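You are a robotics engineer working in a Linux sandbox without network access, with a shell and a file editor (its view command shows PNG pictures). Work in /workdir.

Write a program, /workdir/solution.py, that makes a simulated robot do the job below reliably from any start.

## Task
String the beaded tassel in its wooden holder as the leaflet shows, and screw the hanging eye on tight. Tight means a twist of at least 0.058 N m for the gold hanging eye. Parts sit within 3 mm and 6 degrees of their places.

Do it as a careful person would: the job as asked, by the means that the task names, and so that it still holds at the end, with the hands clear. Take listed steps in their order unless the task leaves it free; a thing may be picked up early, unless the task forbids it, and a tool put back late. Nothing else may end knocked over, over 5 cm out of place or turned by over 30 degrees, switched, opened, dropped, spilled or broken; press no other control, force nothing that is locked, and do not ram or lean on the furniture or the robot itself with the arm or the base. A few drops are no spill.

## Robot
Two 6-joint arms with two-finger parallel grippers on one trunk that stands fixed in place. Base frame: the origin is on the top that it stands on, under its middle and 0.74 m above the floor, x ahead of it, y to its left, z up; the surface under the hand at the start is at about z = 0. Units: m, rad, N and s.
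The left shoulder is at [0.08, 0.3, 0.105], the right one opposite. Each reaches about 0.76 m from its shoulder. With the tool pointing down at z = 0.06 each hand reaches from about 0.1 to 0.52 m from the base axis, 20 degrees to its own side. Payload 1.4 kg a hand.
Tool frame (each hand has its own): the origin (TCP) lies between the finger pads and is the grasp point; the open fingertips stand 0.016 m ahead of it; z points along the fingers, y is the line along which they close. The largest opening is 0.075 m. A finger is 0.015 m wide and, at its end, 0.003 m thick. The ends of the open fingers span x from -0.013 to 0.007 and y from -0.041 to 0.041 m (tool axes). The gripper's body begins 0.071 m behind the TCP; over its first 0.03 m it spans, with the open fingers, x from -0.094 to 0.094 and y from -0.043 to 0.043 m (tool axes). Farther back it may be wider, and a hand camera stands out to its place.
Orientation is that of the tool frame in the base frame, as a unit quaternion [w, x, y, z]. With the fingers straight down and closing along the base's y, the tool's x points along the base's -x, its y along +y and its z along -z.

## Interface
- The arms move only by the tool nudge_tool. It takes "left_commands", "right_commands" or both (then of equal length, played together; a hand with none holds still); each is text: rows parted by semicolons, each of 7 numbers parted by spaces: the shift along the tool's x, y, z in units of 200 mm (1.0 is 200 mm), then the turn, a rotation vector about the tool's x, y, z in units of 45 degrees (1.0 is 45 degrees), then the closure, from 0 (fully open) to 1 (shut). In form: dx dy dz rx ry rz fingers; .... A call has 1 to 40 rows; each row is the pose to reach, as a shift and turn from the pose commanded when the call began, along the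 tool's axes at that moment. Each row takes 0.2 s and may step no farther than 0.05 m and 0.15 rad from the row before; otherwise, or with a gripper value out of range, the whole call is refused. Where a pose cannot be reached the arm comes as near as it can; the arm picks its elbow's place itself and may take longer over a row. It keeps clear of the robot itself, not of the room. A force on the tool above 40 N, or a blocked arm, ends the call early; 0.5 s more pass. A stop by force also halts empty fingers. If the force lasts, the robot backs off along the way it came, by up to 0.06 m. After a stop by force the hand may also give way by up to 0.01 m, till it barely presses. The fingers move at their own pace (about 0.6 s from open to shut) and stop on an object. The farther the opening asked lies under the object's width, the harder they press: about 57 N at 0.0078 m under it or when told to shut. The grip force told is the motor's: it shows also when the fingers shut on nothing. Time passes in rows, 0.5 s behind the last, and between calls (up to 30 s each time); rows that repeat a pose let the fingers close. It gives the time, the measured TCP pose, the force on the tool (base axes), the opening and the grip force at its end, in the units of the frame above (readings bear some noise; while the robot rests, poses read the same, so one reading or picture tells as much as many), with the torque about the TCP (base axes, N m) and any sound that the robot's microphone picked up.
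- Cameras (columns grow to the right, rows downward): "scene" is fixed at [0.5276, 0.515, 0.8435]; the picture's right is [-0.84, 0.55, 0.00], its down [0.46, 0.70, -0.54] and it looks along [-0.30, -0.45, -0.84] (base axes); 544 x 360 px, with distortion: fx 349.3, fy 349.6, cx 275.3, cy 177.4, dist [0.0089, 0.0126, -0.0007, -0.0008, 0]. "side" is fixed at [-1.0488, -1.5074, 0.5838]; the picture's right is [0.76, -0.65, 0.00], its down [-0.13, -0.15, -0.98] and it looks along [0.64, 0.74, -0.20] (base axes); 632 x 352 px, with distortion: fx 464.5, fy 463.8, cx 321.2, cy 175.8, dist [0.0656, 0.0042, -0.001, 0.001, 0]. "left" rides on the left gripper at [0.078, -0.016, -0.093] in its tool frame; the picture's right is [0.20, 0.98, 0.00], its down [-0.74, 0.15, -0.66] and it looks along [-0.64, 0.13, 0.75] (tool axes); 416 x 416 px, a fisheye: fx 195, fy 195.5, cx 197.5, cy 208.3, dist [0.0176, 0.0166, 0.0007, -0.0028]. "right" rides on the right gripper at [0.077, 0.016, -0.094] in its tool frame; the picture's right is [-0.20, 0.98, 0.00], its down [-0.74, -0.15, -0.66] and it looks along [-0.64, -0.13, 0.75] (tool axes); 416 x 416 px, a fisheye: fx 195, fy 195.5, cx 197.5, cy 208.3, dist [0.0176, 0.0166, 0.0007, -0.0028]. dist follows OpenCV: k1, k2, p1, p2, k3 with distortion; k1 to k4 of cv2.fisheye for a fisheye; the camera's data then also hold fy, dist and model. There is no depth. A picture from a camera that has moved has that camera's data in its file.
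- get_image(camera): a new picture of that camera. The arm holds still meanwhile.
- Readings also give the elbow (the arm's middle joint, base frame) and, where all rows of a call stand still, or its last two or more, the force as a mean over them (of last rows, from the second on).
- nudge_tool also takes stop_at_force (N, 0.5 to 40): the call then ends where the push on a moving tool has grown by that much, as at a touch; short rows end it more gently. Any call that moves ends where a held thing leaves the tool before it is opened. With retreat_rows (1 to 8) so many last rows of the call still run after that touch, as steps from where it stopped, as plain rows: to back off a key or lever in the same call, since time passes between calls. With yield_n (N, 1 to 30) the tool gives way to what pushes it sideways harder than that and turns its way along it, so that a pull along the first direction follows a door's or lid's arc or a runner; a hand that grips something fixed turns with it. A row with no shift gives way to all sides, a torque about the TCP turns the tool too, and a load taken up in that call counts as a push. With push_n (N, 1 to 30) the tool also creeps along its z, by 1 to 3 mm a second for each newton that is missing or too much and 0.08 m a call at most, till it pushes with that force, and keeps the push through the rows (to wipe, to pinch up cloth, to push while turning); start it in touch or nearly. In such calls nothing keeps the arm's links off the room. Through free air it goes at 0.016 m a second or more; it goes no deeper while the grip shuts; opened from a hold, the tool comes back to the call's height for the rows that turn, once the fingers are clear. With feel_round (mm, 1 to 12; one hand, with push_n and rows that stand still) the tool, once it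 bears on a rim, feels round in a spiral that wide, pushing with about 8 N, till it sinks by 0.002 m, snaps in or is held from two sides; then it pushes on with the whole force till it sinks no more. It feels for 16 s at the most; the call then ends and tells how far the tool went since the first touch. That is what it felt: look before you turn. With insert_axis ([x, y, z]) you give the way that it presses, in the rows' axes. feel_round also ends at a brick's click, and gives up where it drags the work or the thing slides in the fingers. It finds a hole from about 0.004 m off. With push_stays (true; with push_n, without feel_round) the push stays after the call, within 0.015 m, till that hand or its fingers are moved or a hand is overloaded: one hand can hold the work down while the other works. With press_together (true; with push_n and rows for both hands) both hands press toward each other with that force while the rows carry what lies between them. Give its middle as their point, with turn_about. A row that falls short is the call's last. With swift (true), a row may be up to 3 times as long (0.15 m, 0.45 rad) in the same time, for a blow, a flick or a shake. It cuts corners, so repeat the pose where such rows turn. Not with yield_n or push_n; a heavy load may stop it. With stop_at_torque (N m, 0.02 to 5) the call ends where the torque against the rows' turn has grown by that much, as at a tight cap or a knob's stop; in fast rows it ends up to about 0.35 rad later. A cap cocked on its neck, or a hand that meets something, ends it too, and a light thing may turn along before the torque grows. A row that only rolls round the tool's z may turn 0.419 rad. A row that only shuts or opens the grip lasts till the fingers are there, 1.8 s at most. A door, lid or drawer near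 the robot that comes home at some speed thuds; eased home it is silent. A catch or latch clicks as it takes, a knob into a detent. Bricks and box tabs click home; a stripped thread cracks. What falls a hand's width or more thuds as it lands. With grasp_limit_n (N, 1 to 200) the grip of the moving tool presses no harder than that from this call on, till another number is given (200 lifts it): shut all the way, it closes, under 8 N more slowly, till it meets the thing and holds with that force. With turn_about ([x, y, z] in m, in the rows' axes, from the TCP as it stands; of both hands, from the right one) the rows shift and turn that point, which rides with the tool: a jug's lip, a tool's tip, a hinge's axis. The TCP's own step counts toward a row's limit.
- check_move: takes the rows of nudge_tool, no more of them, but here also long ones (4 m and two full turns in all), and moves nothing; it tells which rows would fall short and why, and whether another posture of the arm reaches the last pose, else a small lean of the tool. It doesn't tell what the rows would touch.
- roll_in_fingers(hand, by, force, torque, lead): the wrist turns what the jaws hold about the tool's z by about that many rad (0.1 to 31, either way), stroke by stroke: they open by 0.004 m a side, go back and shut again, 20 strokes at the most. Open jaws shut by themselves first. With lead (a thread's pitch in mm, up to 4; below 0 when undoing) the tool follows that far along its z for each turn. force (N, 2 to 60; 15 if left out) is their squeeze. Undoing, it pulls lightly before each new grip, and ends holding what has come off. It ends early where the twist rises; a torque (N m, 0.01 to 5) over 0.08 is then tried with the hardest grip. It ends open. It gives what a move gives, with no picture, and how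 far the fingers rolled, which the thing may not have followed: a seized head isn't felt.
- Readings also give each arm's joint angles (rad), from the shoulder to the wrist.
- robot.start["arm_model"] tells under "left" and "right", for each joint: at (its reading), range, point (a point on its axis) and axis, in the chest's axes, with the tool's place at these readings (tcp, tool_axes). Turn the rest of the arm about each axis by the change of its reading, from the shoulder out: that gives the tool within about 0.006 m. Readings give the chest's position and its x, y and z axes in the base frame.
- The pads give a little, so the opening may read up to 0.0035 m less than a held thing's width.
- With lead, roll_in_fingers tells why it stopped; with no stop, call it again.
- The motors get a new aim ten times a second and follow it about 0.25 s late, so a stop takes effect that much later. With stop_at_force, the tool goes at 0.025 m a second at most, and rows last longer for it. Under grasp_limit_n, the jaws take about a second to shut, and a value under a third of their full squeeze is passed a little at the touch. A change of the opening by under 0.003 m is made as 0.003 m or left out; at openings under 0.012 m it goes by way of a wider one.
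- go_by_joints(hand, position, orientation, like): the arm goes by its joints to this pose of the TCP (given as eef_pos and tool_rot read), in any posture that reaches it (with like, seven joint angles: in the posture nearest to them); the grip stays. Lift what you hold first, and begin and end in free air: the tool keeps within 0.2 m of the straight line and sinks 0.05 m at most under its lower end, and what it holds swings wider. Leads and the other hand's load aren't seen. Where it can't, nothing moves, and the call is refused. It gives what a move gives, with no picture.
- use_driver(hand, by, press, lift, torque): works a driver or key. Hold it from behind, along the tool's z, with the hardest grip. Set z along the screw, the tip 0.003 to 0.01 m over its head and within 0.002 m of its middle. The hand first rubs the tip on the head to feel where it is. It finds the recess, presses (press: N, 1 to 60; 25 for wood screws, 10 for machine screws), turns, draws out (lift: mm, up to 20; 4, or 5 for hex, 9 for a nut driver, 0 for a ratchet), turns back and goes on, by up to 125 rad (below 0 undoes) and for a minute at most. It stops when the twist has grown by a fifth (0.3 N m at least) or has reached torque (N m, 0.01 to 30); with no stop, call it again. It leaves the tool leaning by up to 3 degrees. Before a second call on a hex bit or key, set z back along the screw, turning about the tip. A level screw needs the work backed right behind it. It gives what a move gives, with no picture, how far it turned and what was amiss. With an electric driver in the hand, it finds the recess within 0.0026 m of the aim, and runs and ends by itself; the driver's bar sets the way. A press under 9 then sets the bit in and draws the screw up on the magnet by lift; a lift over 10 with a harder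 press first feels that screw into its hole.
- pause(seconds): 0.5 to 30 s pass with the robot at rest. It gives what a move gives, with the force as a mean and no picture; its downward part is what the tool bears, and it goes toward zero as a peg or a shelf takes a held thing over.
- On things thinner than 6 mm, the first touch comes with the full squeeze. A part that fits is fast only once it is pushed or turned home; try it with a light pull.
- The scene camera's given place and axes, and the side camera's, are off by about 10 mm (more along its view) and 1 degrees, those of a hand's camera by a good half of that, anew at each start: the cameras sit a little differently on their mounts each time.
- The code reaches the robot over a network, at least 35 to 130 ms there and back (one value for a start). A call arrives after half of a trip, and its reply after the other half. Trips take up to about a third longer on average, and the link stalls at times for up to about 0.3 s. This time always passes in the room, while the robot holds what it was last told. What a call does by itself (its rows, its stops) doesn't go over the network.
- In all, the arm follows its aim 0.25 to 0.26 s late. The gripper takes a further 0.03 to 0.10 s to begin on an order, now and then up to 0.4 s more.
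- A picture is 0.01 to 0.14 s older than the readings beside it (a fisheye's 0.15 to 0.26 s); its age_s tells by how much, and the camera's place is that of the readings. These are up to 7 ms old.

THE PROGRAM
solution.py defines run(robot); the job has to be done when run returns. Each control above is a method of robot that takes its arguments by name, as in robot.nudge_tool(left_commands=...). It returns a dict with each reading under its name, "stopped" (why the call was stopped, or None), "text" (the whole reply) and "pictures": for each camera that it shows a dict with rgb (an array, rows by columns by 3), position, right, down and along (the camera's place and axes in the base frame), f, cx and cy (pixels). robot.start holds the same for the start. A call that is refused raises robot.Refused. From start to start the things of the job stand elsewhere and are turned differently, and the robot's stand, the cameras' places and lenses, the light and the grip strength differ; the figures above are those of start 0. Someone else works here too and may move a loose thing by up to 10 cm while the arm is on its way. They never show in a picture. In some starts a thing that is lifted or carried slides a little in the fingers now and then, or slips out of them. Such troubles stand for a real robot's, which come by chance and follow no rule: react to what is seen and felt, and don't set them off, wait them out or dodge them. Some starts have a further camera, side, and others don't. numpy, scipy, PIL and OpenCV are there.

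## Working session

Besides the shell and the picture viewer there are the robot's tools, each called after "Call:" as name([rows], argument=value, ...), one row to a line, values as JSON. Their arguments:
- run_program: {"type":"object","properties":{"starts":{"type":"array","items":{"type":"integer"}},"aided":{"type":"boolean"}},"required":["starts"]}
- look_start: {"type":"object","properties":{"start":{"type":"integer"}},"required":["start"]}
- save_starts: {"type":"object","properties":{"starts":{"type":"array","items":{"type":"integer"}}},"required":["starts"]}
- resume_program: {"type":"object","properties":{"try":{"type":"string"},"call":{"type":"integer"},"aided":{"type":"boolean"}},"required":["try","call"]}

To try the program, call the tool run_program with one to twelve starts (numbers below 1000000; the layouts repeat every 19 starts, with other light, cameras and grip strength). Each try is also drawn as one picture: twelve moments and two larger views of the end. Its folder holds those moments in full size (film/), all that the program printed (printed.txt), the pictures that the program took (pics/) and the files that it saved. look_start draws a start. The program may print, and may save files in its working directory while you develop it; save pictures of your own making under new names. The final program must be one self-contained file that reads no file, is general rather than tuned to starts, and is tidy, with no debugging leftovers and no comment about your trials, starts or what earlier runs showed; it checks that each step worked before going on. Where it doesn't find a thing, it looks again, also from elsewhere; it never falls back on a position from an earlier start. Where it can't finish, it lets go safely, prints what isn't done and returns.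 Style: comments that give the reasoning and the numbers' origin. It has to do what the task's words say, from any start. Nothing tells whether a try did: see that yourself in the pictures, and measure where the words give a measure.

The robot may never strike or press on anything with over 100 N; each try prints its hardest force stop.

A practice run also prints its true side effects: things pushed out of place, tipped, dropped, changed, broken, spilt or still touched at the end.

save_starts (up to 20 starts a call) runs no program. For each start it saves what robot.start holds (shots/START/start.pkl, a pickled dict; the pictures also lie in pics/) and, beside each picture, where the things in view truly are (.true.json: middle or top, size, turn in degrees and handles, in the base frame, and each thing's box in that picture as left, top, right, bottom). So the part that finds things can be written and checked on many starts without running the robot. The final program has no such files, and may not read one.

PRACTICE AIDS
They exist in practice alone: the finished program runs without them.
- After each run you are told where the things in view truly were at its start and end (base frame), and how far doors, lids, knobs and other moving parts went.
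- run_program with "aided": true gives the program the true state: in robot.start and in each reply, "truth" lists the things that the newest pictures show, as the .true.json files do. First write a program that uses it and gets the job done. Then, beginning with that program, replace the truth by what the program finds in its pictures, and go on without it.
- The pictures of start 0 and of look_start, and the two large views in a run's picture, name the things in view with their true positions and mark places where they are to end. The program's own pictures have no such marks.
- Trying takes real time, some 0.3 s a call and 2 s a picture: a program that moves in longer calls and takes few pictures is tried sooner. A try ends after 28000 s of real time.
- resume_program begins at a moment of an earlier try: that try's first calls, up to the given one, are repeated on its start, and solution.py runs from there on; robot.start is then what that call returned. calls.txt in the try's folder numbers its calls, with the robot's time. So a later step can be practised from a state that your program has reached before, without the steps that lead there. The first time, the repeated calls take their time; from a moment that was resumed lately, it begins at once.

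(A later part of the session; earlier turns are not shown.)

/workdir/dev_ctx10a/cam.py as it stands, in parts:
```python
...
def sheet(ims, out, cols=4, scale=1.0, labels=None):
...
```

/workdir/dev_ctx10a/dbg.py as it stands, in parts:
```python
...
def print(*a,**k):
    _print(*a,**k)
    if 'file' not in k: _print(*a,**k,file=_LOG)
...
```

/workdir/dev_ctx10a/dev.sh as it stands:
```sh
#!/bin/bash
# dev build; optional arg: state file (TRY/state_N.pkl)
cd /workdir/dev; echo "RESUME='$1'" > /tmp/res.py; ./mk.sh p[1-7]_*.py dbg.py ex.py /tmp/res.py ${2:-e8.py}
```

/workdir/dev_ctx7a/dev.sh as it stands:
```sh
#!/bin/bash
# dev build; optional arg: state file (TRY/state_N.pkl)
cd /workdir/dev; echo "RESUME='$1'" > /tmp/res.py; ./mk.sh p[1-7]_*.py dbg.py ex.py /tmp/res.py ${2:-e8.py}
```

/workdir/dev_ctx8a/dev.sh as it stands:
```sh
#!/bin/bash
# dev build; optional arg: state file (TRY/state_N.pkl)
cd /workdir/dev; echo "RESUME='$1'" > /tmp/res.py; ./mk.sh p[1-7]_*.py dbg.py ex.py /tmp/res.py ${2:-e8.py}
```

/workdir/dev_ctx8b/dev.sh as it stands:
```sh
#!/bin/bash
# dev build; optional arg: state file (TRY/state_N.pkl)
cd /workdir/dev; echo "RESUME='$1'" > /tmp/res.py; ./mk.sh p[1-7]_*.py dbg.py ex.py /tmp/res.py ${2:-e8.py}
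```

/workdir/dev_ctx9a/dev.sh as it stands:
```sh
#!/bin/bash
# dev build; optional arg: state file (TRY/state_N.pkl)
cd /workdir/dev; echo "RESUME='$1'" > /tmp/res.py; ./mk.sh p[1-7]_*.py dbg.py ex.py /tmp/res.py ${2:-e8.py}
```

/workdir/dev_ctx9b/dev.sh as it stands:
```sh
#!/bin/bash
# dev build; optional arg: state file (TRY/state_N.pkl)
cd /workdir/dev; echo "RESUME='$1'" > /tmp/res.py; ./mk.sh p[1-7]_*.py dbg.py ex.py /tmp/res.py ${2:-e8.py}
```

```bash
cd /workdir; cmp solution.py solution_061.py.bak && echo same; ls runs | tail -13; for s in 137 141 146; do echo "== $s"; cat runs/061_start$s/printed.txt; ls runs/061_start$s runs/061_start$s/film | tr '\n' ' '; ls runs/061_start$s/pics | wc -l; done; cat dev/p3_things.py
```

```text
same
060_start122
061_start136
061_start137
061_start138
061_start139
061_start140
061_start141
061_start142
061_start143
061_start144
061_start145
061_start146
061_start147
== 137
Setback: the green bead could not be taken
Setback: the left arm stopped: stopped in row 1 (left hand): the held thing left the tool; the commanded pose is now the measured one
The tassel is strung and its eye is tight.
runs/061_start137: calls.txt film film.png pics printed.txt solution.py  runs/061_start137/film: 00_0s.png 01_43s.png 02_94s.png 03_130s.png 04_186s.png 05_289s.png 06_399s.png 07_614s.png 08_722s.png 09_844s.png 10_1040s.png 11_1213s.png 392
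== 141
Setback: the white bead missed the rod
Setback: the white bead missed the rod
Setback: the white bead missed the rod
The tassel is strung and its eye is tight.
runs/061_start141: calls.txt film film.png pics printed.txt solution.py  runs/061_start141/film: 00_0s.png 01_52s.png 02_92s.png 03_157s.png 04_219s.png 05_342s.png 06_482s.png 07_707s.png 08_825s.png 09_1016s.png 10_1186s.png 11_1434s.png 490
== 146
Setback: the eye missed the rod's end
Setback: the eye missed the rod's end
Setback: the eye missed the rod's end
The tassel is strung and its eye is tight.
runs/061_start146: calls.txt film film.png pics printed.txt solution.py  runs/061_start146/film: 00_0s.png 01_39s.png 02_79s.png 03_118s.png 04_176s.png 05_247s.png 06_387s.png 07_537s.png 08_699s.png 09_819s.png 10_957s.png 11_1110s.png 408
# ---------------------------------------------------------------- the parts

@dataclass(eq=False)
class Kind:
    """A sort of part. Its z is the tassel's axis. Its origin is `height` above its foot, `radius` from its side."""
    name: str
    tint: str
    radius: float
    height: float
    shape: list
    balls: list  # (x, y, z, radius) in mm: what the arms keep away from

    def rise(self, lying):
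        return self.radius if lying else self.height


def bead(name, tint, diameter, height, end, power=2.7, widest=0):
    """A barrel that narrows to `end` times its diameter. It is `widest` at its middle (0) or at its foot (-1)."""
    along = np.sin(np.linspace(-1, 1, 13) * math.pi / 2)
    taper = (1 - end) * abs((along - widest) / (1 - widest)) ** power
    shape = [revolve(zip(diameter / 2 * (1 - taper), height / 2 * along), tint)]
    return Kind(name, tint, diameter / 2 * MM, height / 2 * MM, shape, [(0, 0, 0, diameter / 2)])


def hoop(radius, wire, middle):
    """An upright ring in the x-z plane."""
    tube = revolve([(radius + wire * math.cos(a), wire * math.sin(a)) for a in np.arange(8) * math.pi / 4], count=32)
    return Piece(tube.points[:, [0, 2, 1]] + middle, "gold")


# Sizes in mm. These profiles are the ones that fit the parts' outlines in close pictures.
CAP = bead("gold bell cap", "gold", 39.3, 16, 0.34, power=4.5, widest=-1)
MOULD = bead("red cord mould", "red", 36.5, 24, 0.68)
SPACER = bead("gold spacer ring", "gold", 23.3, 9, 0.88, power=8)
GREEN = bead("green bead", "green", 28.2, 21, 0.71)
WHITE = bead("white bead", "white", 23.2, 18, 0.75)
BLACK = bead("black bead", "black", 19.4, 15, 0.77)
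BEADS = [CAP, MOULD, SPACER, GREEN, SPACER, WHITE, BLACK]  # the leaflet's steps 3 to 9
EITHER_WAY = BEADS[1:]  # these are the same at both ends

EYE_RING = 14.2 * MM * UP  # the middle of the ring, from that of the knurled barrel
EYE = Kind("gold hanging eye", "gold", 9.3 * MM, 6.2 * MM,
           [revolve([(8.7, -6.2), (9.3, -5.6), (9.3, 4.7), (8.6, 6.2)], "gold"), hoop(8.4, 1.7, EYE_RING)],
           [(0, 0, 0, 11), (0, 0, 14, 10)])
SKIRT_TOP, ROD_TIP = 38 * MM, 158 * MM  # above the skirt's origin


def rod(start):
    """The skirt's rod from this height up; what it comes out of hides its lower end."""
    piece = revolve([(2, start / MM), (2, 156), (1.4, 157.4), (0.3, 158)], "gold", count=16)
    piece.cut[:16] = True
    return piece


def hidden_rod(piece):
    """The two sides of the stretch of rod that would show if this piece were not on it."""
    low, high = piece.points[:, 2].min() / MM + 1, piece.points[:, 2].max() / MM - 1
    stretch = revolve([(2, low), (2, high), (2.02, (low + high) / 2)], "gold", count=16)
    stretch.cut[:32] = True
    return stretch


SKIRT = Kind("red tassel skirt", "red", 18 * MM, 40 * MM,
             [revolve([(16.6, -40), (17.6, -38), (17.5, -15), (16.6, 2), (14.8, 9), (12.2, 13)], "red"),
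              revolve([(12.2, 13), (12.2, 24)]),
              revolve([(12.2, 24), (15, 28), (17.2, 33), (15.7, 38)], "red"), rod(SKIRT_TOP)],
             [(0, 0, z, 20) for z in (-25, 0, 25)] + [(0, 0, z, 5) for z in range(48, 160, 10)])
PLATE, SEAT, RIM = 7.5 * MM, 8 * MM, 40 * MM  # the holder's plate, and the floor and rim of its cup, above the table
HOLDER = Kind("wooden holder", "wood", 27 * MM, 15 * MM,
              [block((-15, -34.5, 34.5, -50, 50), (-7.5, -34.5, 34.5, -50, 50), tint="wood"),
               revolve([(27, -7.5), (27, 24), (26, 25)], "wood")],
              [(0, 0, 8, 32)])
# The holder is screwed to a bench that stands in a corner. From the holder's middle: the bench's near right corner,
# and the far left one, where the walls meet.
BENCH = np.array([[-0.37, -0.58], [0.42, 0.64]])
KINDS = [HOLDER, SKIRT, CAP, MOULD, SPACER, GREEN, WHITE, BLACK, EYE]
```

View /workdir/runs/061_start147/film.png

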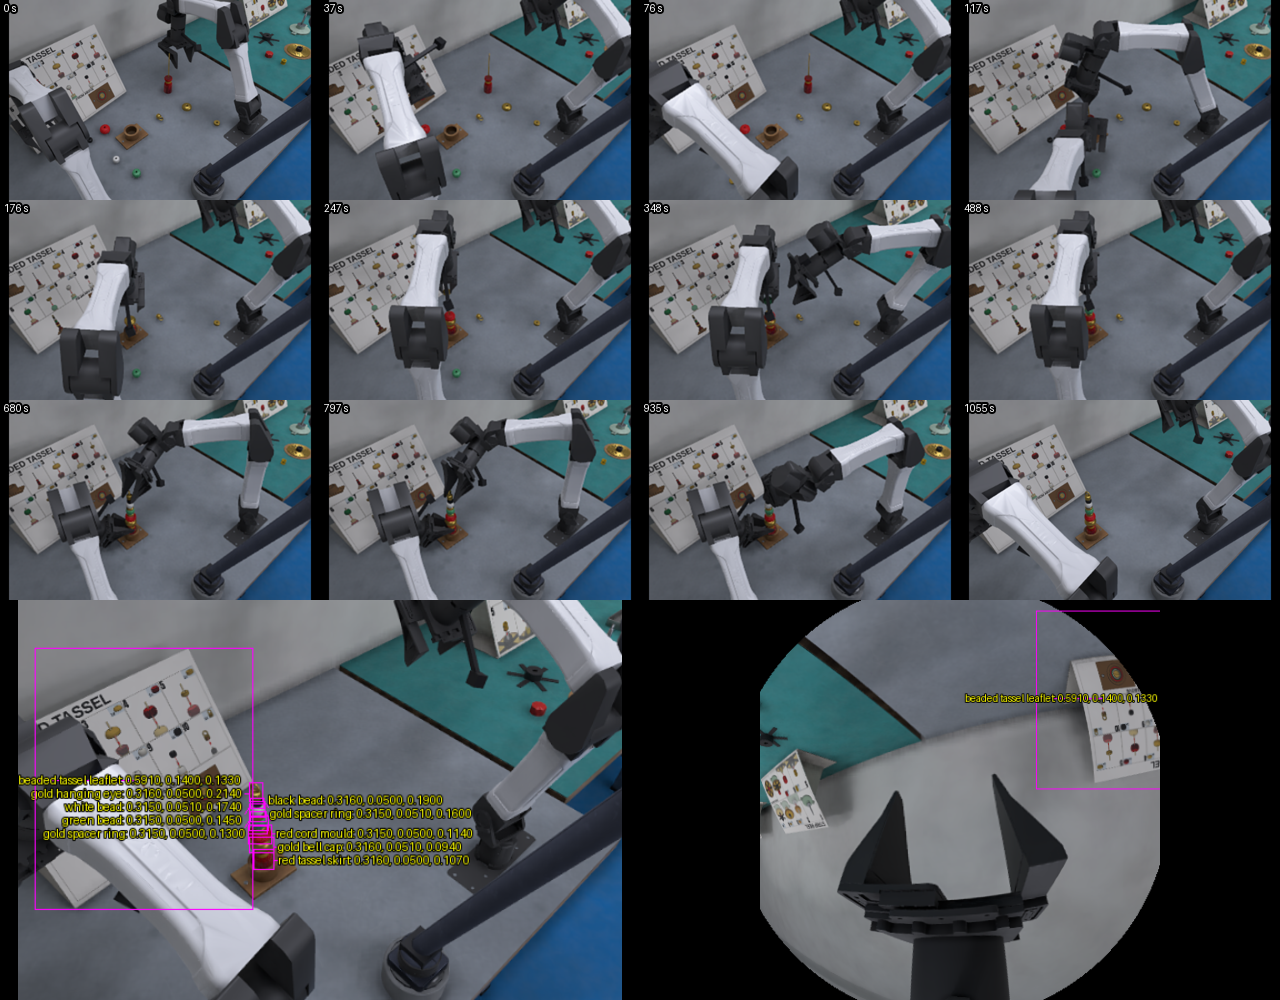

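```bash
cd /workdir/dev; for r in ../runs/0[3-6]*; do s=${r##*start}; s=${s%%_*}; l=$((s%19)); if [ -f $r/log.txt ] && { [ $l = 14 ] || [ $l = 11 ]; }; then echo "$r layout $l: $(grep -o 'inspect.*TRUE \[[^]]*\]' $r/log.txt | sed 's/.*TRUE//' | uniq | tr '\n' ' ' | cut -c1-260)"; fi; done
```

```text
../runs/041_start11 layout 11:  [0.316, -0.051, 0.107]  [0.316, -0.051, 0.094]  [0.316, -0.051, 0.114]  [0.317, -0.051, 0.131]  [0.317, -0.05, 0.146]  [0.317, -0.05, 0.13]  [0.316, -0.051, 0.174]  [0.317, -0.051, 0.19]  [0.316, -0.051, 0.19] 
../runs/041_start14 layout 14:  [0.316, 0.049, 0.107]  [0.317, 0.05, 0.094]  [0.316, 0.049, 0.114]  [0.316, 0.049, 0.131]  [0.316, 0.05, 0.146]  [0.317, 0.05, 0.13]  [0.316, 0.049, 0.174]  [0.316, 0.05, 0.19]  [0.316, 0.051, 0.19] 
../runs/050_start30 layout 11:  [0.317, -0.051, 0.107]  [0.317, -0.05, 0.094]  [0.317, -0.051, 0.114]  [0.317, -0.05, 0.131]  [0.316, -0.051, 0.146]  [0.316, -0.051, 0.13]  [0.318, -0.051, 0.174]  [0.317, -0.051, 0.19]  [0.316, -0.051, 0.19]  [0.318, -0.049, 0.19] 
../runs/050_start33 layout 14:  [0.317, 0.05, 0.107]  [0.317, 0.05, 0.094]  [0.317, 0.05, 0.114]  [0.316, 0.05, 0.131]  [0.316, 0.05, 0.146]  [0.317, 0.051, 0.13]  [0.317, 0.049, 0.174]  [0.317, 0.05, 0.19] 
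../runs/052_start109 layout 14:  [0.316, 0.049, 0.107]  [0.316, 0.05, 0.094]  [0.316, 0.049, 0.114]  [0.316, 0.049, 0.131]  [0.317, 0.049, 0.146]  [0.316, 0.049, 0.13]  [0.317, 0.049, 0.174]  [0.317, 0.049, 0.19]  [0.316, 0.05, 0.19]  [0.317, 0.051, 0.19] 
../runs/053_start109 layout 14: 
../runs/054_start109 layout 14: 
../runs/055_start109 layout 14: 
../runs/056_start49 layout 11:  [0.317, -0.05, 0.107]  [0.316, -0.051, 0.094]  [0.3, 0.023, 0.012]  [0.317, -0.05, 0.114]  [0.317, -0.05, 0.131]  [0.316, -0.051, 0.146]  [0.317, -0.049, 0.13]  [0.317, -0.051, 0.174]  [0.317, -0.05, 0.19]  [0.316, -0.051, 0.19] 
```

```bash
cd /workdir/runs; sed -n 1,6p 061_start137/calls.txt | cut -c1-250; ls 061_start137/pics | head -5; grep -n -i "stop\|left the" 061_start137/calls.txt | cut -c1-200 | head; cat 061_start137/pics/$(ls 061_start137/pics | grep json | sed -n 30p) | head -c 700
```

```text
1 2.2 s nudge_tool
2 4.6 s nudge_tool
3 6.8 s nudge_tool
4 9.2 s nudge_tool
5 12.8 s nudge_tool
6 12.9 s get_image
000_left.json
000_left.png
000_right.json
000_right.png
000_scene.json
{"position": [0.237, -0.0898, 0.2744], "right": [-0.6428, 0.7599, 0.0979], "down": [0.3899, 0.2144, 0.8956], "along": [0.6595, 0.6138, -0.434], "f": 195.0, "cx": 197.5, "cy": 208.3, "fy": 195.5, "dist": [0.0176, 0.0166, 0.0007, -0.0028], "model": "fisheye", "age_s": 0.159}
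```

```bash
cd /workdir/dev; cat > t_p.py <<'EOF'
import sys,glob,json,numpy as np
from cam import sheet
run,t0,t1=sys.argv[1],float(sys.argv[2]),float(sys.argv[3]); step=int(sys.argv[4]) if len(sys.argv)>4 else 1
R='/workdir/runs/'+run
calls=[l.split() for l in open(R+'/calls.txt')]
pics={}
for f in glob.glob(R+'/pics/*.png'): pics.setdefault(int(f.split('/')[-1].split('_')[0]),f)
shots=[c for c in calls if c[3]=='get_image']
sel=[(pics[k+1],'%s %ss %s'%(c[0],c[1],pics[k+1].split('_')[-1][0])) for k,c in enumerate(shots) if t0<=float(c[1])<=t1 and k+1 in pics][::step]
print(len(shots),len(pics),len(sel))
sheet([s[0] for s in sel[:30]],'/workdir/v/a.png',6,0.55,[s[1] for s in sel[:30]])
EOF
python3 t_p.py 061_start137 330 620 2
```

```text
192 193 8
```

View /workdir/v/a.png

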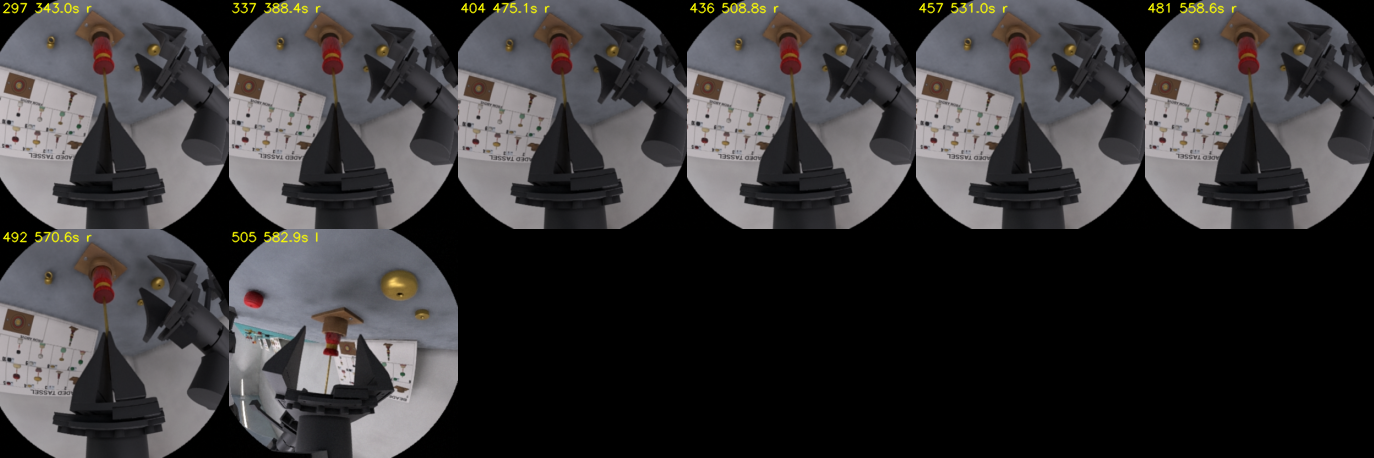

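```bash
cd /workdir/runs/061_start137; ls pics | grep png | tr '\n' ' ' | cut -c1-900; echo; ls pics | grep png | tail -3; awk '{print $4}' calls.txt | sort | uniq -c; awk '$2>330 && $2<620 {printf "%s:%s:%s ", $1,$2,substr($4,1,3)}' calls.txt | cut -c1-3500
```

```text
000_left.png 000_right.png 000_scene.png 000_side.png 008_left.png 011_left.png 013_left.png 016_left.png 018_left.png 021_left.png 025_right.png 028_right.png 030_right.png 034_right.png 036_right.png 039_right.png 049_right.png 056_right.png 060_right.png 067_right.png 068_left.png 075_right.png 076_left.png 081_right.png 082_left.png 086_right.png 087_left.png 093_right.png 094_left.png 100_right.png 1010_left.png 101_left.png 1020_left.png 1021_right.png 107_right.png 108_left.png 111_right.png 112_left.png 114_right.png 115_left.png 120_left.png 121_right.png 131_right.png 139_right.png 144_right.png 149_right.png 150_left.png 152_right.png 153_left.png 159_right.png 160_left.png 162_right.png 163_left.png 171_left.png 172_right.png 182_right.png 192_right.png 196_right.png 202_right.png 203_left.png 209_right.png 210_left.png 213_right.png 214_left.png 216_right.png 217_left.png 22

973_left.png
986_left.png
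998_left.png
    155 check_move
    192 get_image
      6 go_by_joints
    617 nudge_tool
283:330.6:nud 284:330.7:che 285:330.8:che 286:332.6:nud 287:332.6:get 288:333.0:che 289:334.6:nud 290:335.6:nud 291:336.6:nud 292:337.6:nud 293:338.6:nud 294:340.2:nud 295:341.4:nud 296:343.0:nud 297:343.0:get 298:343.5:che 299:343.6:che 300:347.2:nud 301:347.3:che 302:348.7:nud 303:348.8:che 304:349.9:che 305:356.5:nud 306:356.6:get 307:357.0:che 308:357.5:che 309:364.5:nud 310:364.6:che 311:365.8:nud 312:365.9:che 313:365.9:che 314:369.9:nud 315:370.0:get 316:370.6:che 317:371.8:nud 318:371.9:che 319:372.0:che 320:374.5:nud 321:374.6:get 322:374.8:che 323:376.4:nud 324:377.4:nud 325:378.4:nud 326:379.4:nud 327:380.4:nud 328:381.8:nud 329:382.9:nud 330:384.6:nud 331:384.7:get 332:385.1:che 333:386.3:nud 334:386.4:che 335:386.5:che 336:388.3:nud 337:388.4:get 338:388.6:che 339:390.2:nud 340:391.2:nud 341:392.2:nud 342:393.2:nud 343:394.2:nud 344:395.6:nud 345:399.4:nud 346:400.9:nud 347:402.6:nud 348:402.6:get 349:403.6:go_ 350:404.9:nud 351:406.3:nud 352:406.4:get 353:407.3:go_ 354:408.7:nud 355:409.0:che 356:411.8:nud 357:411.9:che 358:412.0:che 359:415.0:nud 360:415.0:get 361:415.3:che 362:416.9:nud 363:417.9:nud 364:418.9:nud 365:419.9:nud 366:421.1:nud 367:424.2:nud 368:425.0:go_ 369:425.8:go_ 370:426.6:go_ 371:428.2:nud 372:429.6:nud 373:429.7:get 374:430.7:go_ 375:431.9:nud 376:432.1:che 377:432.2:che 378:436.8:nud 379:436.9:che 380:439.9:nud 381:440.0:che 382:440.3:che 383:447.1:nud 384:447.2:get 385:447.6:che 386:447.8:che 387:454.6:nud 388:454.7:che 389:457.5:nud 390:457.6:che 391:457.7:che 392:461.4:nud 393:461.5:get 394:461.8:che 395:463.4:nud 396:464.4:nud 397:465.4:nud 398:466.4:nud 399:467.4:nud 400:468.6:nud 401:472.0:nud 402:473.4:nud 403:475.0:nud 404:475.1:get 405:475.5:che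 406:476.7:nud 407:476.8:che 408:476.9:che 409:479.5:nud 410:479.6:get 411:479.8:che 412:481.2:nud 413:482.2:nud 414:483.2:nud 415:484.1:nud 416:485.2:nud 417:486.4:nud 418:489.2:nud 419:491.3:nud 420:491.4:get 421:491.5:che 422:491.8:che 423:497.3:nud 424:497.4:get 425:498.8:nud 426:498.9:che 427:499.0:che 428:503.4:nud 429:503.5:get 430:503.6:get 431:505.2:nud 432:506.2:nud 433:507.3:nud 434:508.6:nud 435:508.7:get 436:508.8:get 437:510.6:nud 438:511.8:nud 439:512.8:nud 440:514.0:nud 441:514.0:get 442:514.2:get 443:515.4:nud 444:516.7:nud 445:517.8:nud 446:517.9:get 447:518.0:get 448:521.0:nud 449:521.0:get 450:521.2:get 451:522.9:nud 452:524.5:nud 453:526.1:nud 454:527.7:nud 455:529.1:nud 456:530.9:nud 457:531.0:get 458:531.1:get 459:531.4:che 460:531.5:che 461:535.1:nud 462:535.2:che 463:538.2:nud 464:538.2:che 465:538.3:che 466:541.7:nud 467:541.8:get 468:542.1:che 469:543.7:nud 470:544.7:nud 471:545.7:nud 472:546.7:nud 473:547.7:nud 474:548.7:nud 475:551.3:nud 476:552.9:nud 477:553.0:get 478:553.1:che 479:553.3:che 480:558.5:nud 481:558.6:get 482:560.5:nud 483:560.6:che 484:560.7:che 485:564.9:nud 486:565.0:get 487:565.1:get 488:566.5:nud 489:568.0:nud 490:569.2:nud 491:570.5:nud 492:570.6:get 493:570.7:get 494:571.8:nud 495:571.8:get 496:572.0:get 497:574.9:nud 498:575.0:get 499:575.1:get 500:576.7:nud 501:578.2:nud 502:579.6:nud 503:581.0:nud 504:582.8:nud 505:582.9:get 506:583.0:get 507:583.3:che 508:583.4:che 509:587.6:nud 510:587.7:che 511:588.9:nud 512:589.0:che 513:589.0:che 514:593.0:nud 515:593.1:get 516:593.3:che 517:594.9:nud 518:595.9:nud 519:596.9:nud 520:599.3:nud 521:601.0:nud 522:601.1:get 523:601.2:che 524:601.4:che 525:606.2:nud 526:606.2:get 527:607.8:nud 528:607.9:che 529:608.0:che 530:612.4:nud 531:612.4:get 532:612.6:get 
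```

```bash
cd /workdir/dev; cat > t_p.py <<'EOF'
import sys,glob,json,numpy as np
from cam import sheet
run,t0,t1=sys.argv[1],float(sys.argv[2]),float(sys.argv[3]); step=int(sys.argv[4]) if len(sys.argv)>4 else 1
R='/workdir/runs/'+run
calls=[l.split() for l in open(R+'/calls.txt')]
pics=sorted((f for f in glob.glob(R+'/pics/*.png') if not f.split('/')[-1].startswith('000_')),key=lambda f:int(f.split('/')[-1].split('_')[0]))
shots=[c for c in calls if c[3]=='get_image']
sel=[(f,'%s %ss %s'%(c[0],c[1],f.split('_')[-1][0])) for f,c in zip(pics,shots) if t0<=float(c[1])<=t1][::step]
print(len(shots),len(pics),len(sel))
sheet([s[0] for s in sel[:30]],'/workdir/v/a.png',5,0.7,[s[1] for s in sel[:30]])
EOF
python3 t_p.py 061_start137 315 500
```

```text
192 192 20
```

View /workdir/v/a.png

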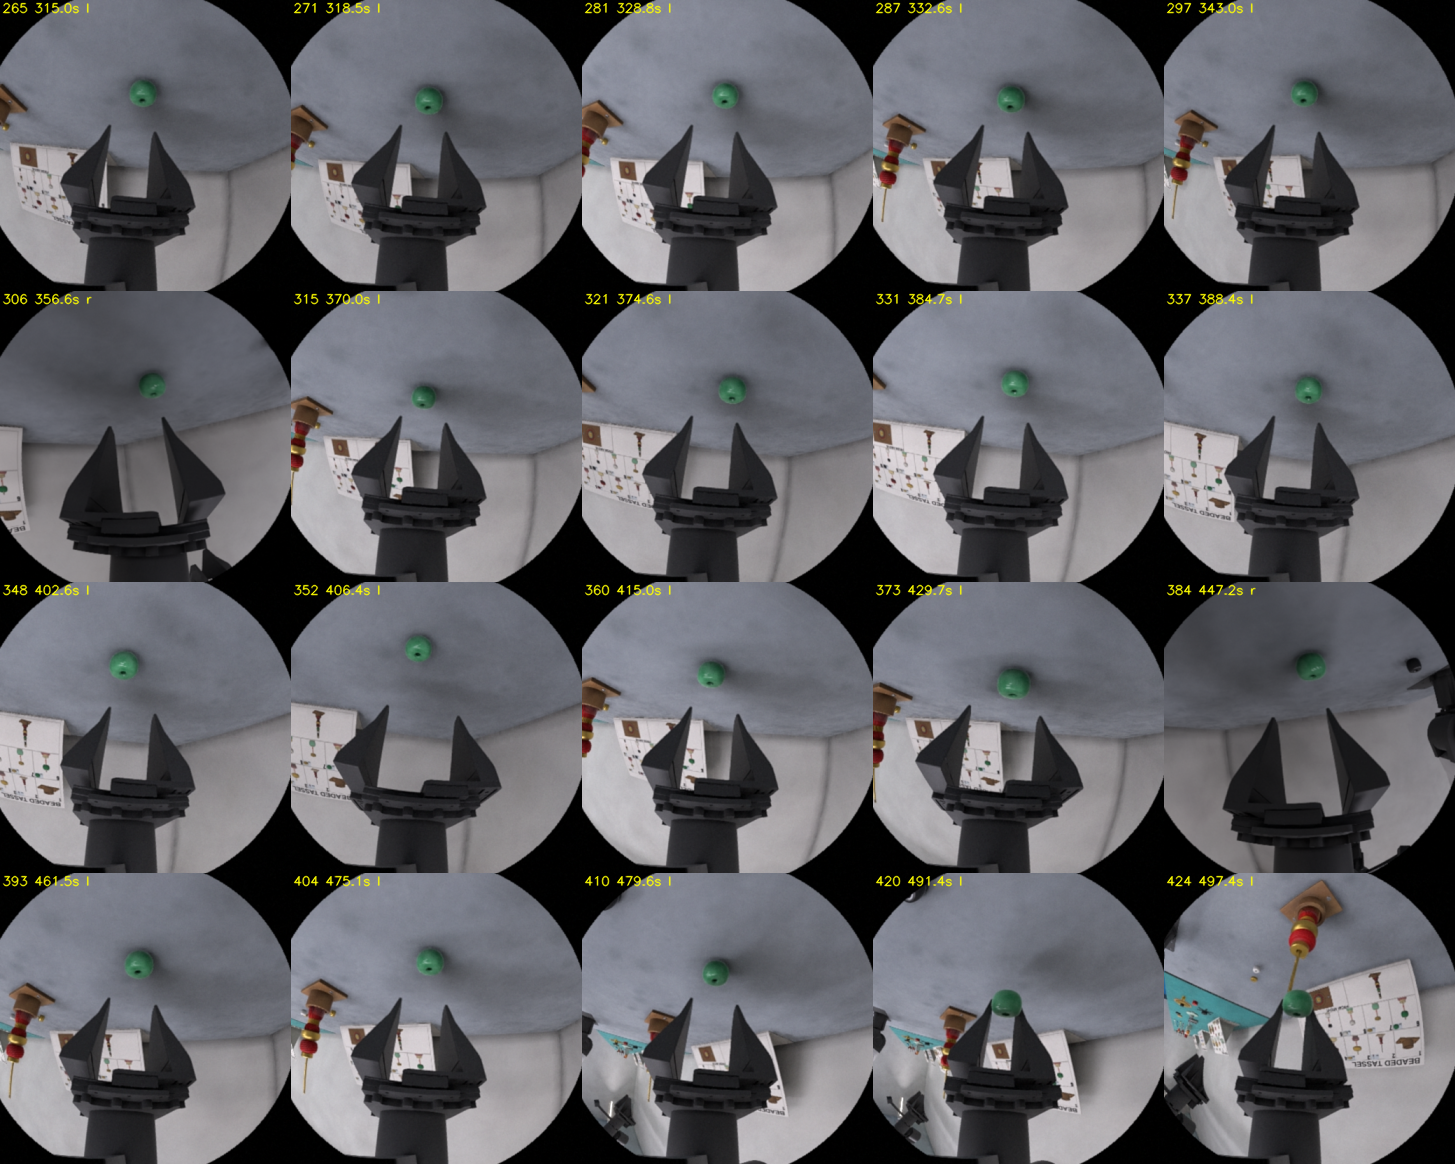

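```bash
cd /workdir/dev; ./dev.sh ""; tail -3 /workdir/solution.py
```

```text
        job.robot.get_image(camera='scene'); hand.look(); say('   ',tag,tr(job.robot,CAP,hand.tool.at),hand.tool.at/MM,hand.force,hand.gap/MM,job.robot.last[hand.name+'_finger_force'])
RESUME=''
def hook(job): pass
```

Call:
run_program(starts=[137,141,146], aided=true)

```text
start 137: the program ran to its end; ended at 1166 s after 917 calls; force stops 0; side effects: none; picture: runs/062_start137/film.png
truly, at the start (base frame, m): red tassel skirt middle [0.437, -0.162, 0.099], turned 138.0 degrees; gold bell cap middle [0.254, 0.146, 0.008], turned 66.0 degrees; red cord mould middle [0.15, -0.049, 0.012], turned 171.0 degrees; gold spacer ring middle [0.393, -0.301, 0.005], turned -31.0 degrees; green bead middle [0.313, 0.254, 0.011], turned 133.0 degrees; gold spacer ring middle [0.333, 0.17, 0.005], turned 31.0 degrees; white bead middle [0.366, -0.24, 0.009], turned -1.0 degrees; black bead middle [0.178, 0.258, 0.008], turned -153.0 degrees; gold hanging eye middle [0.398, -0.094, 0.009], turned -76.0 degrees; beaded tassel leaflet middle [0.646, -0.051, 0.133], turned -90.0 degrees
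truly, at the end (base frame, m): red tassel skirt middle [0.317, 0.0, 0.107], turned 180.0 degrees; gold bell cap middle [0.317, 0.0, 0.094], turned 55.0 degrees; red cord mould middle [0.318, 0.0, 0.114], turned 163.0 degrees; gold spacer ring middle [0.317, 0.0, 0.13], turned 37.0 degrees; green bead middle [0.317, 0.0, 0.145], turned 82.0 degrees; gold spacer ring middle [0.317, 0.0, 0.16], turned 40.0 degrees; white bead middle [0.317, 0.0, 0.174], turned 49.0 degrees; black bead middle [0.317, 0.0, 0.19], turned -158.0 degrees; gold hanging eye middle [0.317, 0.0, 0.214], turned 60.0 degrees
Setback: the gold spacer ring missed the rod
Setback: the gold spacer ring missed the rod
The tassel is strung and its eye is tight.

start 141: the program ran to its end; ended at 977 s after 789 calls; force stops 0; side effects: none; picture: runs/062_start141/film.png
truly, at the start (base frame, m): red tassel skirt middle [0.299, 0.393, 0.099], turned 120.0 degrees; gold bell cap middle [0.238, 0.279, 0.008], turned -16.0 degrees; red cord mould middle [0.303, 0.29, 0.012], turned -121.0 degrees; gold spacer ring middle [0.237, 0.036, 0.005], turned 97.0 degrees; green bead middle [0.393, 0.342, 0.011], turned 144.0 degrees; gold spacer ring middle [0.282, 0.454, 0.005], turned 69.0 degrees; white bead middle [0.107, 0.18, 0.009], turned -49.0 degrees; black bead middle [0.393, 0.063, 0.008], turned -9.0 degrees; gold hanging eye middle [0.321, 0.012, 0.009], turned -57.0 degrees; beaded tassel leaflet middle [0.579, 0.09, 0.133], turned -95.0 degrees
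truly, at the end (base frame, m): red tassel skirt middle [0.317, 0.15, 0.107], turned 63.0 degrees; gold bell cap middle [0.317, 0.15, 0.094], turned -64.0 degrees; red cord mould middle [0.317, 0.15, 0.114], turned -150.0 degrees; gold spacer ring middle [0.317, 0.149, 0.16], turned 115.0 degrees; green bead middle [0.317, 0.149, 0.145], turned 99.0 degrees; gold spacer ring middle [0.317, 0.15, 0.13], turned -15.0 degrees; white bead middle [0.317, 0.149, 0.174], turned 69.0 degrees; black bead middle [0.317, 0.149, 0.19], turned 162.0 degrees; gold hanging eye middle [0.317, 0.15, 0.214], turned -16.0 degrees; beaded tassel leaflet middle [0.579, 0.09, 0.133], turned -95.0 degrees
The tassel is strung and its eye is tight.

start 146: the program ran to its end; ended at 1023 s after 747 calls; force stops 0; side effects: none; picture: runs/062_start146/film.png
truly, at the start (base frame, m): red tassel skirt middle [0.313, 0.385, 0.099], turned 164.0 degrees; gold bell cap middle [0.227, 0.246, 0.008], turned 11.0 degrees; red cord mould middle [0.387, -0.032, 0.012], turned -158.0 degrees; gold spacer ring middle [0.083, -0.096, 0.005], turned 37.0 degrees; green bead middle [0.201, 0.173, 0.011], turned -91.0 degrees; gold spacer ring middle [0.358, 0.303, 0.005], turned -137.0 degrees; white bead middle [0.231, 0.055, 0.009], turned -47.0 degrees; black bead middle [0.317, 0.164, 0.008], turned 76.0 degrees; gold hanging eye middle [0.338, -0.126, 0.009], turned -158.0 degrees; beaded tassel leaflet middle [0.561, 0.161, 0.133], turned -91.0 degrees
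truly, at the end (base frame, m): red tassel skirt middle [0.317, 0.05, 0.107], turned 97.0 degrees; gold bell cap middle [0.318, 0.05, 0.094], turned -47.0 degrees; red cord mould middle [0.317, 0.05, 0.114], turned -159.0 degrees; gold spacer ring middle [0.318, 0.05, 0.16], turned 146.0 degrees; green bead middle [0.317, 0.05, 0.145], turned -113.0 degrees; gold spacer ring middle [0.317, 0.05, 0.13], turned 178.0 degrees; white bead middle [0.318, 0.05, 0.174], turned -63.0 degrees; black bead middle [0.317, 0.05, 0.19], turned 50.0 degrees; gold hanging eye middle [0.318, 0.05, 0.214], turned 60.0 degrees; beaded tassel leaflet middle [0.561, 0.161, 0.133], turned -91.0 degrees
   [288] STOP stopped in row 11 (left hand): the held thing left the tool; the commanded pose is now the measured one
   [288] heard: thud
Setback: the gold spacer ring slipped out of the left hand
The tassel is strung and its eye is tight.
```

```bash
cd /workdir; cp solution_061.py.bak solution.py; awk '/green bead (left|right)/{p=1} p{print} /white bead (left|right)/{if(p) exit}' runs/062_start137/log.txt | cut -c1-210 | head -90
```

```text
green bead left cost 0.24 heading -10 lean 30 [320.25 250.99  10.5 ]   
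  not seen 4.082719973289016
green bead left cost 0.24 heading -10 lean 30 [342.33 243.33  10.5 ]   
  seen-map [ 1.35 -0.81 -0.  ] miss [ 4.69 -0.31 -9.65] [-7.9  4.3 17.2] gap 45.8
green bead left cost 0.41 heading -20 lean 35 [343.53 242.64  10.5 ]   
  seen-map [ 3.06 -4.29  0.  ] miss [ 4.15 -0.77 -7.05] [-7.2  5.1 17.8] gap 45.8
green bead left cost 0.40 heading -30 lean 30 [342.07 237.94  10.5 ]   
  seen-map [-1.81 -2.32  0.  ] miss [ 2.97 -0.91 -5.75] [-4.8  1.6 11. ] gap 21.3
green bead left cost 0.25 heading -20 lean 30 [326.89 229.13  10.5 ]   
  seen-map [2.16 1.87 0.  ] miss [-0.28 -0.18 -4.02] [-2.1 -0.3  6. ] gap 19.8
green bead right cost 0.33 heading 60 lean 35 [322.24 225.29  10.5 ]   
  not seen 0.8240164712153037
green bead left cost 0.24 heading -20 lean 30 [306.77 234.38  10.5 ]   
  not seen 0.8139878797445472
green bead left cost 0.37 heading -10 lean 35 [321.41 225.5   10.5 ]   
  seen-map [4.31 1.9  0.  ] miss [ 0.62  0.34 -2.61] [-1.3  1.6  3.4] gap 26.4
   load [448] 0.91/0.82 [ 6.31 -5.32 -2.18] gap 0.0 TRUE [0.3, 0.233, 0.055] tilt 0 yaw 112.0 expected [321.8  229.28  55.73]
   load [452] 0.80/0.82 [ 1.13 -7.77 -2.08] gap 0.0 TRUE [0.313, -0.002, 0.22] tilt 1 yaw 72.0 expected [325.01  -0.43 228.47]
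    [457] l load 0.89/0.82 [-1.74 -4.05 19.78] fixed 0.82/0.97 [329.04  -5.08 213.  ] d [ 3.69  4.06 -2.61]
    fingers 0.38/1.00 [0. 0. 0.]    [458] r load 0.67/0.88 [ 8.62  2.25 21.32] fixed 0.98/1.00 [326.9   -1.65 203.49] d [ 0.57 -1.75 -4.71]
   way [ 5.33  2.34 -4.19] slid [-3.13 -4.47  4.66] TRUE [0.312, -0.002, 0.22] tilt 1 yaw 72.0
    [460] l load 0.83/0.82 [-1.42 -4.15 18.94] fixed 0.81/1.00 [329.04  -5.19 213.48] d [-0.84  1.34 -4.62]
    fingers 0.25/1.00 [0. 0. 0.]    [461] r load 0.63/0.88 [ 8.37  1.92 21.62] fixed 0.95/1.00 [326.13  -2.33 204.18] d [-5.37 -4.34 -5.92]
   way [ 0.02  0.3  -5.5 ] slid [-3.14 -4.56  4.45] TRUE [0.318, 0.0, 0.222] tilt 2 yaw 72.0
    [463] l load 0.77/0.82 [-1.46 -3.92 19.34] fixed 0.86/0.80 [329.25  -5.2  212.77] d [-2.58  2.97 18.02]
    fingers 0.50/1.00 [0. 0. 0.]    [464] r load 0.64/0.82 [ 9.18  2.35 20.51] fixed 0.97/0.86 [326.93  -3.25 204.25] d [-5.51 -4.53 16.73]
   way [-0.02  0.26 16.47] slid [-2.34 -4.27  3.51] TRUE [0.318, -0.001, 0.2] tilt 2 yaw 72.0
   inserted [ 1.5 -2.1  1.8] [-0.02  0.26 16.47]
   sink 44
   inspect [470] l green_bead 0.74/1.00 last 0.96/1.00 bare 0.20 [ 7.07 -4.92  5.6 ] [-0.1   0.84] TRUE [0.317, 0.0, 0.146] tilt 0 yaw 72.0
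   inspect [471] r green_bead 0.87/1.00 last 0.88/1.00 bare 0.15 [ 3.21 -0.81 -0.84] [0.28 0.3 ] TRUE [0.317, 0.0, 0.146] tilt 0 yaw 72.0
CHECKPOINT 471 t=529
gold spacer ring left cost 0.78 heading -30 lean 30 [355.33 159.15   4.5 ]   
  seen-map [ 0.58 -1.78  0.  ] miss [ 3.55 -1.84 -7.01] [-4.3  4.7 16.7] gap 40.300000000000004
gold spacer ring right cost 0.35 heading 50 lean 30 [344.37 167.13   4.5 ]   
  seen-map [ 0.28 -0.29  0.  ] miss [ 0.14 -0.59 -0.04] [ 1.   3.5 -0.7] gap 21.6
   load [506] 1.00/0.61 [-0.26  0.59  0.05] gap 0.0 TRUE [0.331, 0.168, 0.042] tilt 1 yaw 30.0 expected [342.8  164.09  42.63]
   load [510] 1.00/0.61 [ 0.01  0.76 -0.15] gap 0.0 TRUE [0.312, 0.003, 0.223] tilt 0 yaw 30.0 expected [323.61  -2.18 222.99]
    [515] r load 1.00/0.61 [-0.08  0.38 15.44] fixed 0.70/1.00 [330.48  -4.2  208.48] d [ 7.52 -1.44 -8.72]
    fingers 0.44/1.00 [0. 0. 0.]    [516] l load 0.78/0.69 [-2.35 -0.86 16.  ] fixed 0.91/1.00 [331.53  -4.03 204.4 ] d [  6.03  -1.99 -13.43]
   way [ 7.   -1.81 -8.8 ] slid [-0.85  0.31  0.78] TRUE [0.311, 0.002, 0.222] tilt 1 yaw 30.0
    [522] r load 1.00/0.61 [ 0.2   0.47 15.02] fixed 0.70/0.98 [329.06  -4.02 209.19] d [ 0.09  1.57 -5.85]
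    fingers 0.43/1.00 [0. 0. 0.]    [523] l load 0.76/0.68 [-1.41 -0.85 15.22] fixed 0.92/1.00 [331.97  -5.13 204.16] d [  0.88   0.25 -11.5 ]
   way [ 0.24  1.84 -6.42] slid [-0.58  0.38  0.41] TRUE [0.318, -0.002, 0.219] tilt 1 yaw 30.0
    [527] r load 1.00/0.61 [ 0.05  0.53 15.31] fixed 0.71/0.99 [329.7   -3.2  208.32] d [ 0.22  0.15 -6.69]
    fingers 0.64/1.00 [ 1.26  0.53 -1.16]    [528] l load 0.85/0.50 [-1.14 -0.27 12.7 ] fixed 0.96/1.00 [331.24  -4.99 204.44] d [ -0.08  -1.3  -12.25]
   way [-0.1  -0.01 -7.04] slid [-0.15  0.55 -0.29] TRUE [0.318, 0.0, 0.22] tilt 1 yaw 30.0
    [530] r load 0.97/0.63 [ 0.39  0.62 14.69] fixed 0.73/0.85 [325.93  -6.61 207.61] d [-3.17 -2.68 10.46]
    fingers 0.86/1.00 [0.42 0.42 0.36]    [531] l load 0.72/0.72 [-0.17 -0.77 15.73] fixed 0.98/0.92 [330.32  -4.14 204.71] d [-0.91 -0.52  7.88]
   way [-0.9  -0.38  8.64] slid [-0.42  0.48  0.1 ] TRUE [0.319, 0.0, 0.202] tilt 0 yaw 30.0
   inserted [1.6 1.2 0.8] [-0.9  -0.38  8.64]
   sink 39
   inspect [537] l gold_spacer_ring 0.83/1.00 last 1.00/1.00 bare 0.38 [ 7.08 -2.98 -0.23] [0.19 0.44] TRUE [0.318, 0.0, 0.13] tilt 0 yaw 27.0
   inspect [538] r gold_spacer_ring 0.76/1.00 last 0.97/1.00 bare 0.14 [ 4.65 -4.37  0.2 ] [-1.   -0.99] TRUE [0.318, 0.0, 0.13] tilt 0 yaw 27.0
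CHECKPOINT 538 t=603
white bead right cost 0.21 heading 10 lean 30 [ 377.56 -244.22    9.  ]   
```

```bash
cd /workdir; awk '{print} /green bead (left|right)/{exit}' runs/062_start137/log.txt | grep -v "^    \|inserted\|sink\|way" | cut -c1-200; cat dev/ex.py | head -40; ls runs/062_start137/*.pkl
```

```text
CHECKPOINT 0 t=0
CHECKPOINT 30 t=76
red tassel skirt right cost 0.12 heading 20 lean 25 [ 443.34 -159.39   40.  ]   
  seen-map [-0.58 -0.34  0.  ] miss [-0.78 -0.27  3.06] [0.6 0.7 0.4] gap 3.0999999999999996
   load [42] 0.89/0.66 [ 1.92  0.91 -4.03] gap 0.0 TRUE [0.433, -0.163, 0.157] tilt 1 yaw 138.0 expected [ 440.49 -161.84   98.28]
   load [46] 0.91/0.66 [ 1.22  2.11 -5.34] gap 0.0 TRUE [0.314, 0.0, 0.166] tilt 1 yaw 169.0 expected [321.75  -0.72 107.98]
   slid 0.91/0.66 [ 1.23  2.11 -5.34] [1.14 0.2 ]
   inspect [64] l red_tassel_skirt 0.81/0.80 last 0.97/0.75 bare 0.00 [ 10.67 -17.48   2.39] [-1.98  1.81] TRUE [0.318, 0.0, 0.107] tilt 0 yaw 170.0
   inspect [65] r red_tassel_skirt 0.96/1.00 last 0.96/1.00 bare 0.00 [ 5.45  1.86 -5.43] [0.6  0.23] TRUE [0.318, 0.0, 0.107] tilt 0 yaw 170.0
CHECKPOINT 65 t=118
gold bell cap right cost 0.28 heading 70 lean 30 [261.85 143.07   8.  ]   
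  seen-map [-0.55  0.16 -0.  ] miss [-0.43 -1.06  1.5 ] [1.2 2.1 0.3] gap 38.9
   load [81] 0.99/0.82 [ 0.63  1.77 -1.28] gap 0.0 TRUE [0.251, 0.146, 0.05] tilt 0 yaw 66.0 expected [259.08 144.34  50.34]
   load [85] 0.97/0.80 [ 1.73  1.92 -1.73] gap 0.0 TRUE [0.314, 0.001, 0.229] tilt 0 yaw 45.0 expected [321.71   0.43 228.98]
   inspect [129] l gold_bell_cap 0.81/1.00 last 0.20/1.00 bare 0.22 [-4.02 -2.98 -2.86] [ 0.3  -0.27] TRUE [0.317, -0.001, 0.094] tilt 0 yaw 45.0
   inspect [130] r gold_bell_cap 0.96/1.00 last 0.83/1.00 bare 0.12 [ 3.81 -0.31 -4.29] [ 0.22 -0.04] TRUE [0.317, -0.001, 0.094] tilt 0 yaw 45.0
CHECKPOINT 130 t=182
red cord mould right cost 0.22 heading 70 lean 30 [158.37 -50.23  12.  ]   
  seen-map [ 0.35 -0.7  -0.  ] miss [-0.53 -1.7  -1.34] [0.2 1.7 1.9] gap 34.8
   load [146] 0.97/0.73 [ 0.46  2.2  -1.16] gap 0.0 TRUE [0.15, -0.049, 0.06] tilt 0 yaw 171.0 expected [160.32 -50.61  59.99]
   load [150] 0.75/0.75 [ 1.35  1.94 -1.35] gap 0.0 TRUE [0.313, 0.001, 0.232] tilt 0 yaw 151.0 expected [322.05  -0.86 231.42]
   inspect [185] l red_cord_mould 0.66/1.00 last 0.12/1.00 bare 0.20 [-7.46  1.38  4.93] [ 1.17 -1.14] TRUE [0.318, 0.0, 0.114] tilt 0 yaw 153.0
   inspect [186] r red_cord_mould 0.84/1.00 last 0.95/1.00 bare 0.10 [ 4.02 -0.65 -0.94] [ 0.18 -0.01] TRUE [0.318, 0.0, 0.114] tilt 0 yaw 153.0
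CHECKPOINT 186 t=241
gold spacer ring right cost 0.27 heading 60 lean 25 [340.47 167.4    4.5 ]   
  not seen 2.2277283410421527
gold spacer ring right cost 0.25 heading 0 lean 25 [ 403.26 -301.62    4.5 ]   
  seen-map [-0.45  0.21  0.  ] miss [-1.14  0.09 -0.18] [ 1.3 -0.1 -0.8] gap 22.2
   load [208] 1.00/0.62 [ 1.18  0.38 -0.29] gap 0.0 TRUE [0.396, -0.302, 0.052] tilt 0 yaw -30.0 expected [ 405.92 -302.4    52.51]
   load [212] 1.00/0.60 [ 0.32  0.77 -0.11] gap 0.0 TRUE [0.315, 0.001, 0.225] tilt 0 yaw 20.0 expected [323.75  -2.02 224.78]
Setback: the gold spacer ring missed the rod
   at [255] 
   load [268] 1.00/0.62 [-0.26  0.3   0.34] gap -0.6 TRUE [0.316, 0.001, 0.226] tilt 3 yaw 28.0 expected [323.9   -1.12 225.42]
Setback: the gold spacer ring missed the rod
   at [285] 
   load [298] 1.00/0.62 [-0.3   0.29  0.36] gap -0.6 TRUE [0.316, 0.001, 0.222] tilt 2 yaw 28.0 expected [323.86  -1.3  221.89]
   inspect [344] l gold_spacer_ring 0.84/1.00 last 0.70/1.00 bare 0.19 [  6.54 -10.82   8.72] [-0.53  0.67] TRUE [0.317, 0.0, 0.131] tilt 0 yaw 27.0
   inspect [345] r gold_spacer_ring 0.86/1.00 last 0.51/1.00 bare 0.08 [ 2.62 -1.17  0.52] [ 0.05 -0.04] TRUE [0.317, 0.0, 0.131] tilt 0 yaw 27.0
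CHECKPOINT 345 t=396
green bead left cost 0.24 heading -10 lean 30 [320.25 250.99  10.5 ]   
def state(robot,hand,tag,extra=''):
    if not robot.truth: say(tag,extra); return
    robot.get_image(camera='scene'); e,s=robot.true('eye'),robot.true('skirt')
    say(tag,'eye',e['centre'],e['tilt'],'sk',s['centre'][2],s['yaw'],'rel',round(wrap((e['yaw']-s['yaw'])*DEG)/DEG),extra)
def hook2(job,hand,tag):
    if job.robot.truth:
        job.robot.get_image(camera='scene'); hand.look(); say('   ',tag,tr(job.robot,CAP,hand.tool.at),hand.tool.at/MM,hand.force,hand.gap/MM,job.robot.last[hand.name+'_finger_force'])
runs/062_start137/log.pkl
runs/062_start137/state_0.pkl
runs/062_start137/state_130.pkl
runs/062_start137/state_186.pkl
runs/062_start137/state_30.pkl
runs/062_start137/state_345.pkl
runs/062_start137/state_471.pkl
runs/062_start137/state_538.pkl
runs/062_start137/state_577.pkl
runs/062_start137/state_619.pkl
runs/062_start137/state_65.pkl
runs/062_start137/state_691.pkl
runs/062_start137/state_721.pkl
```

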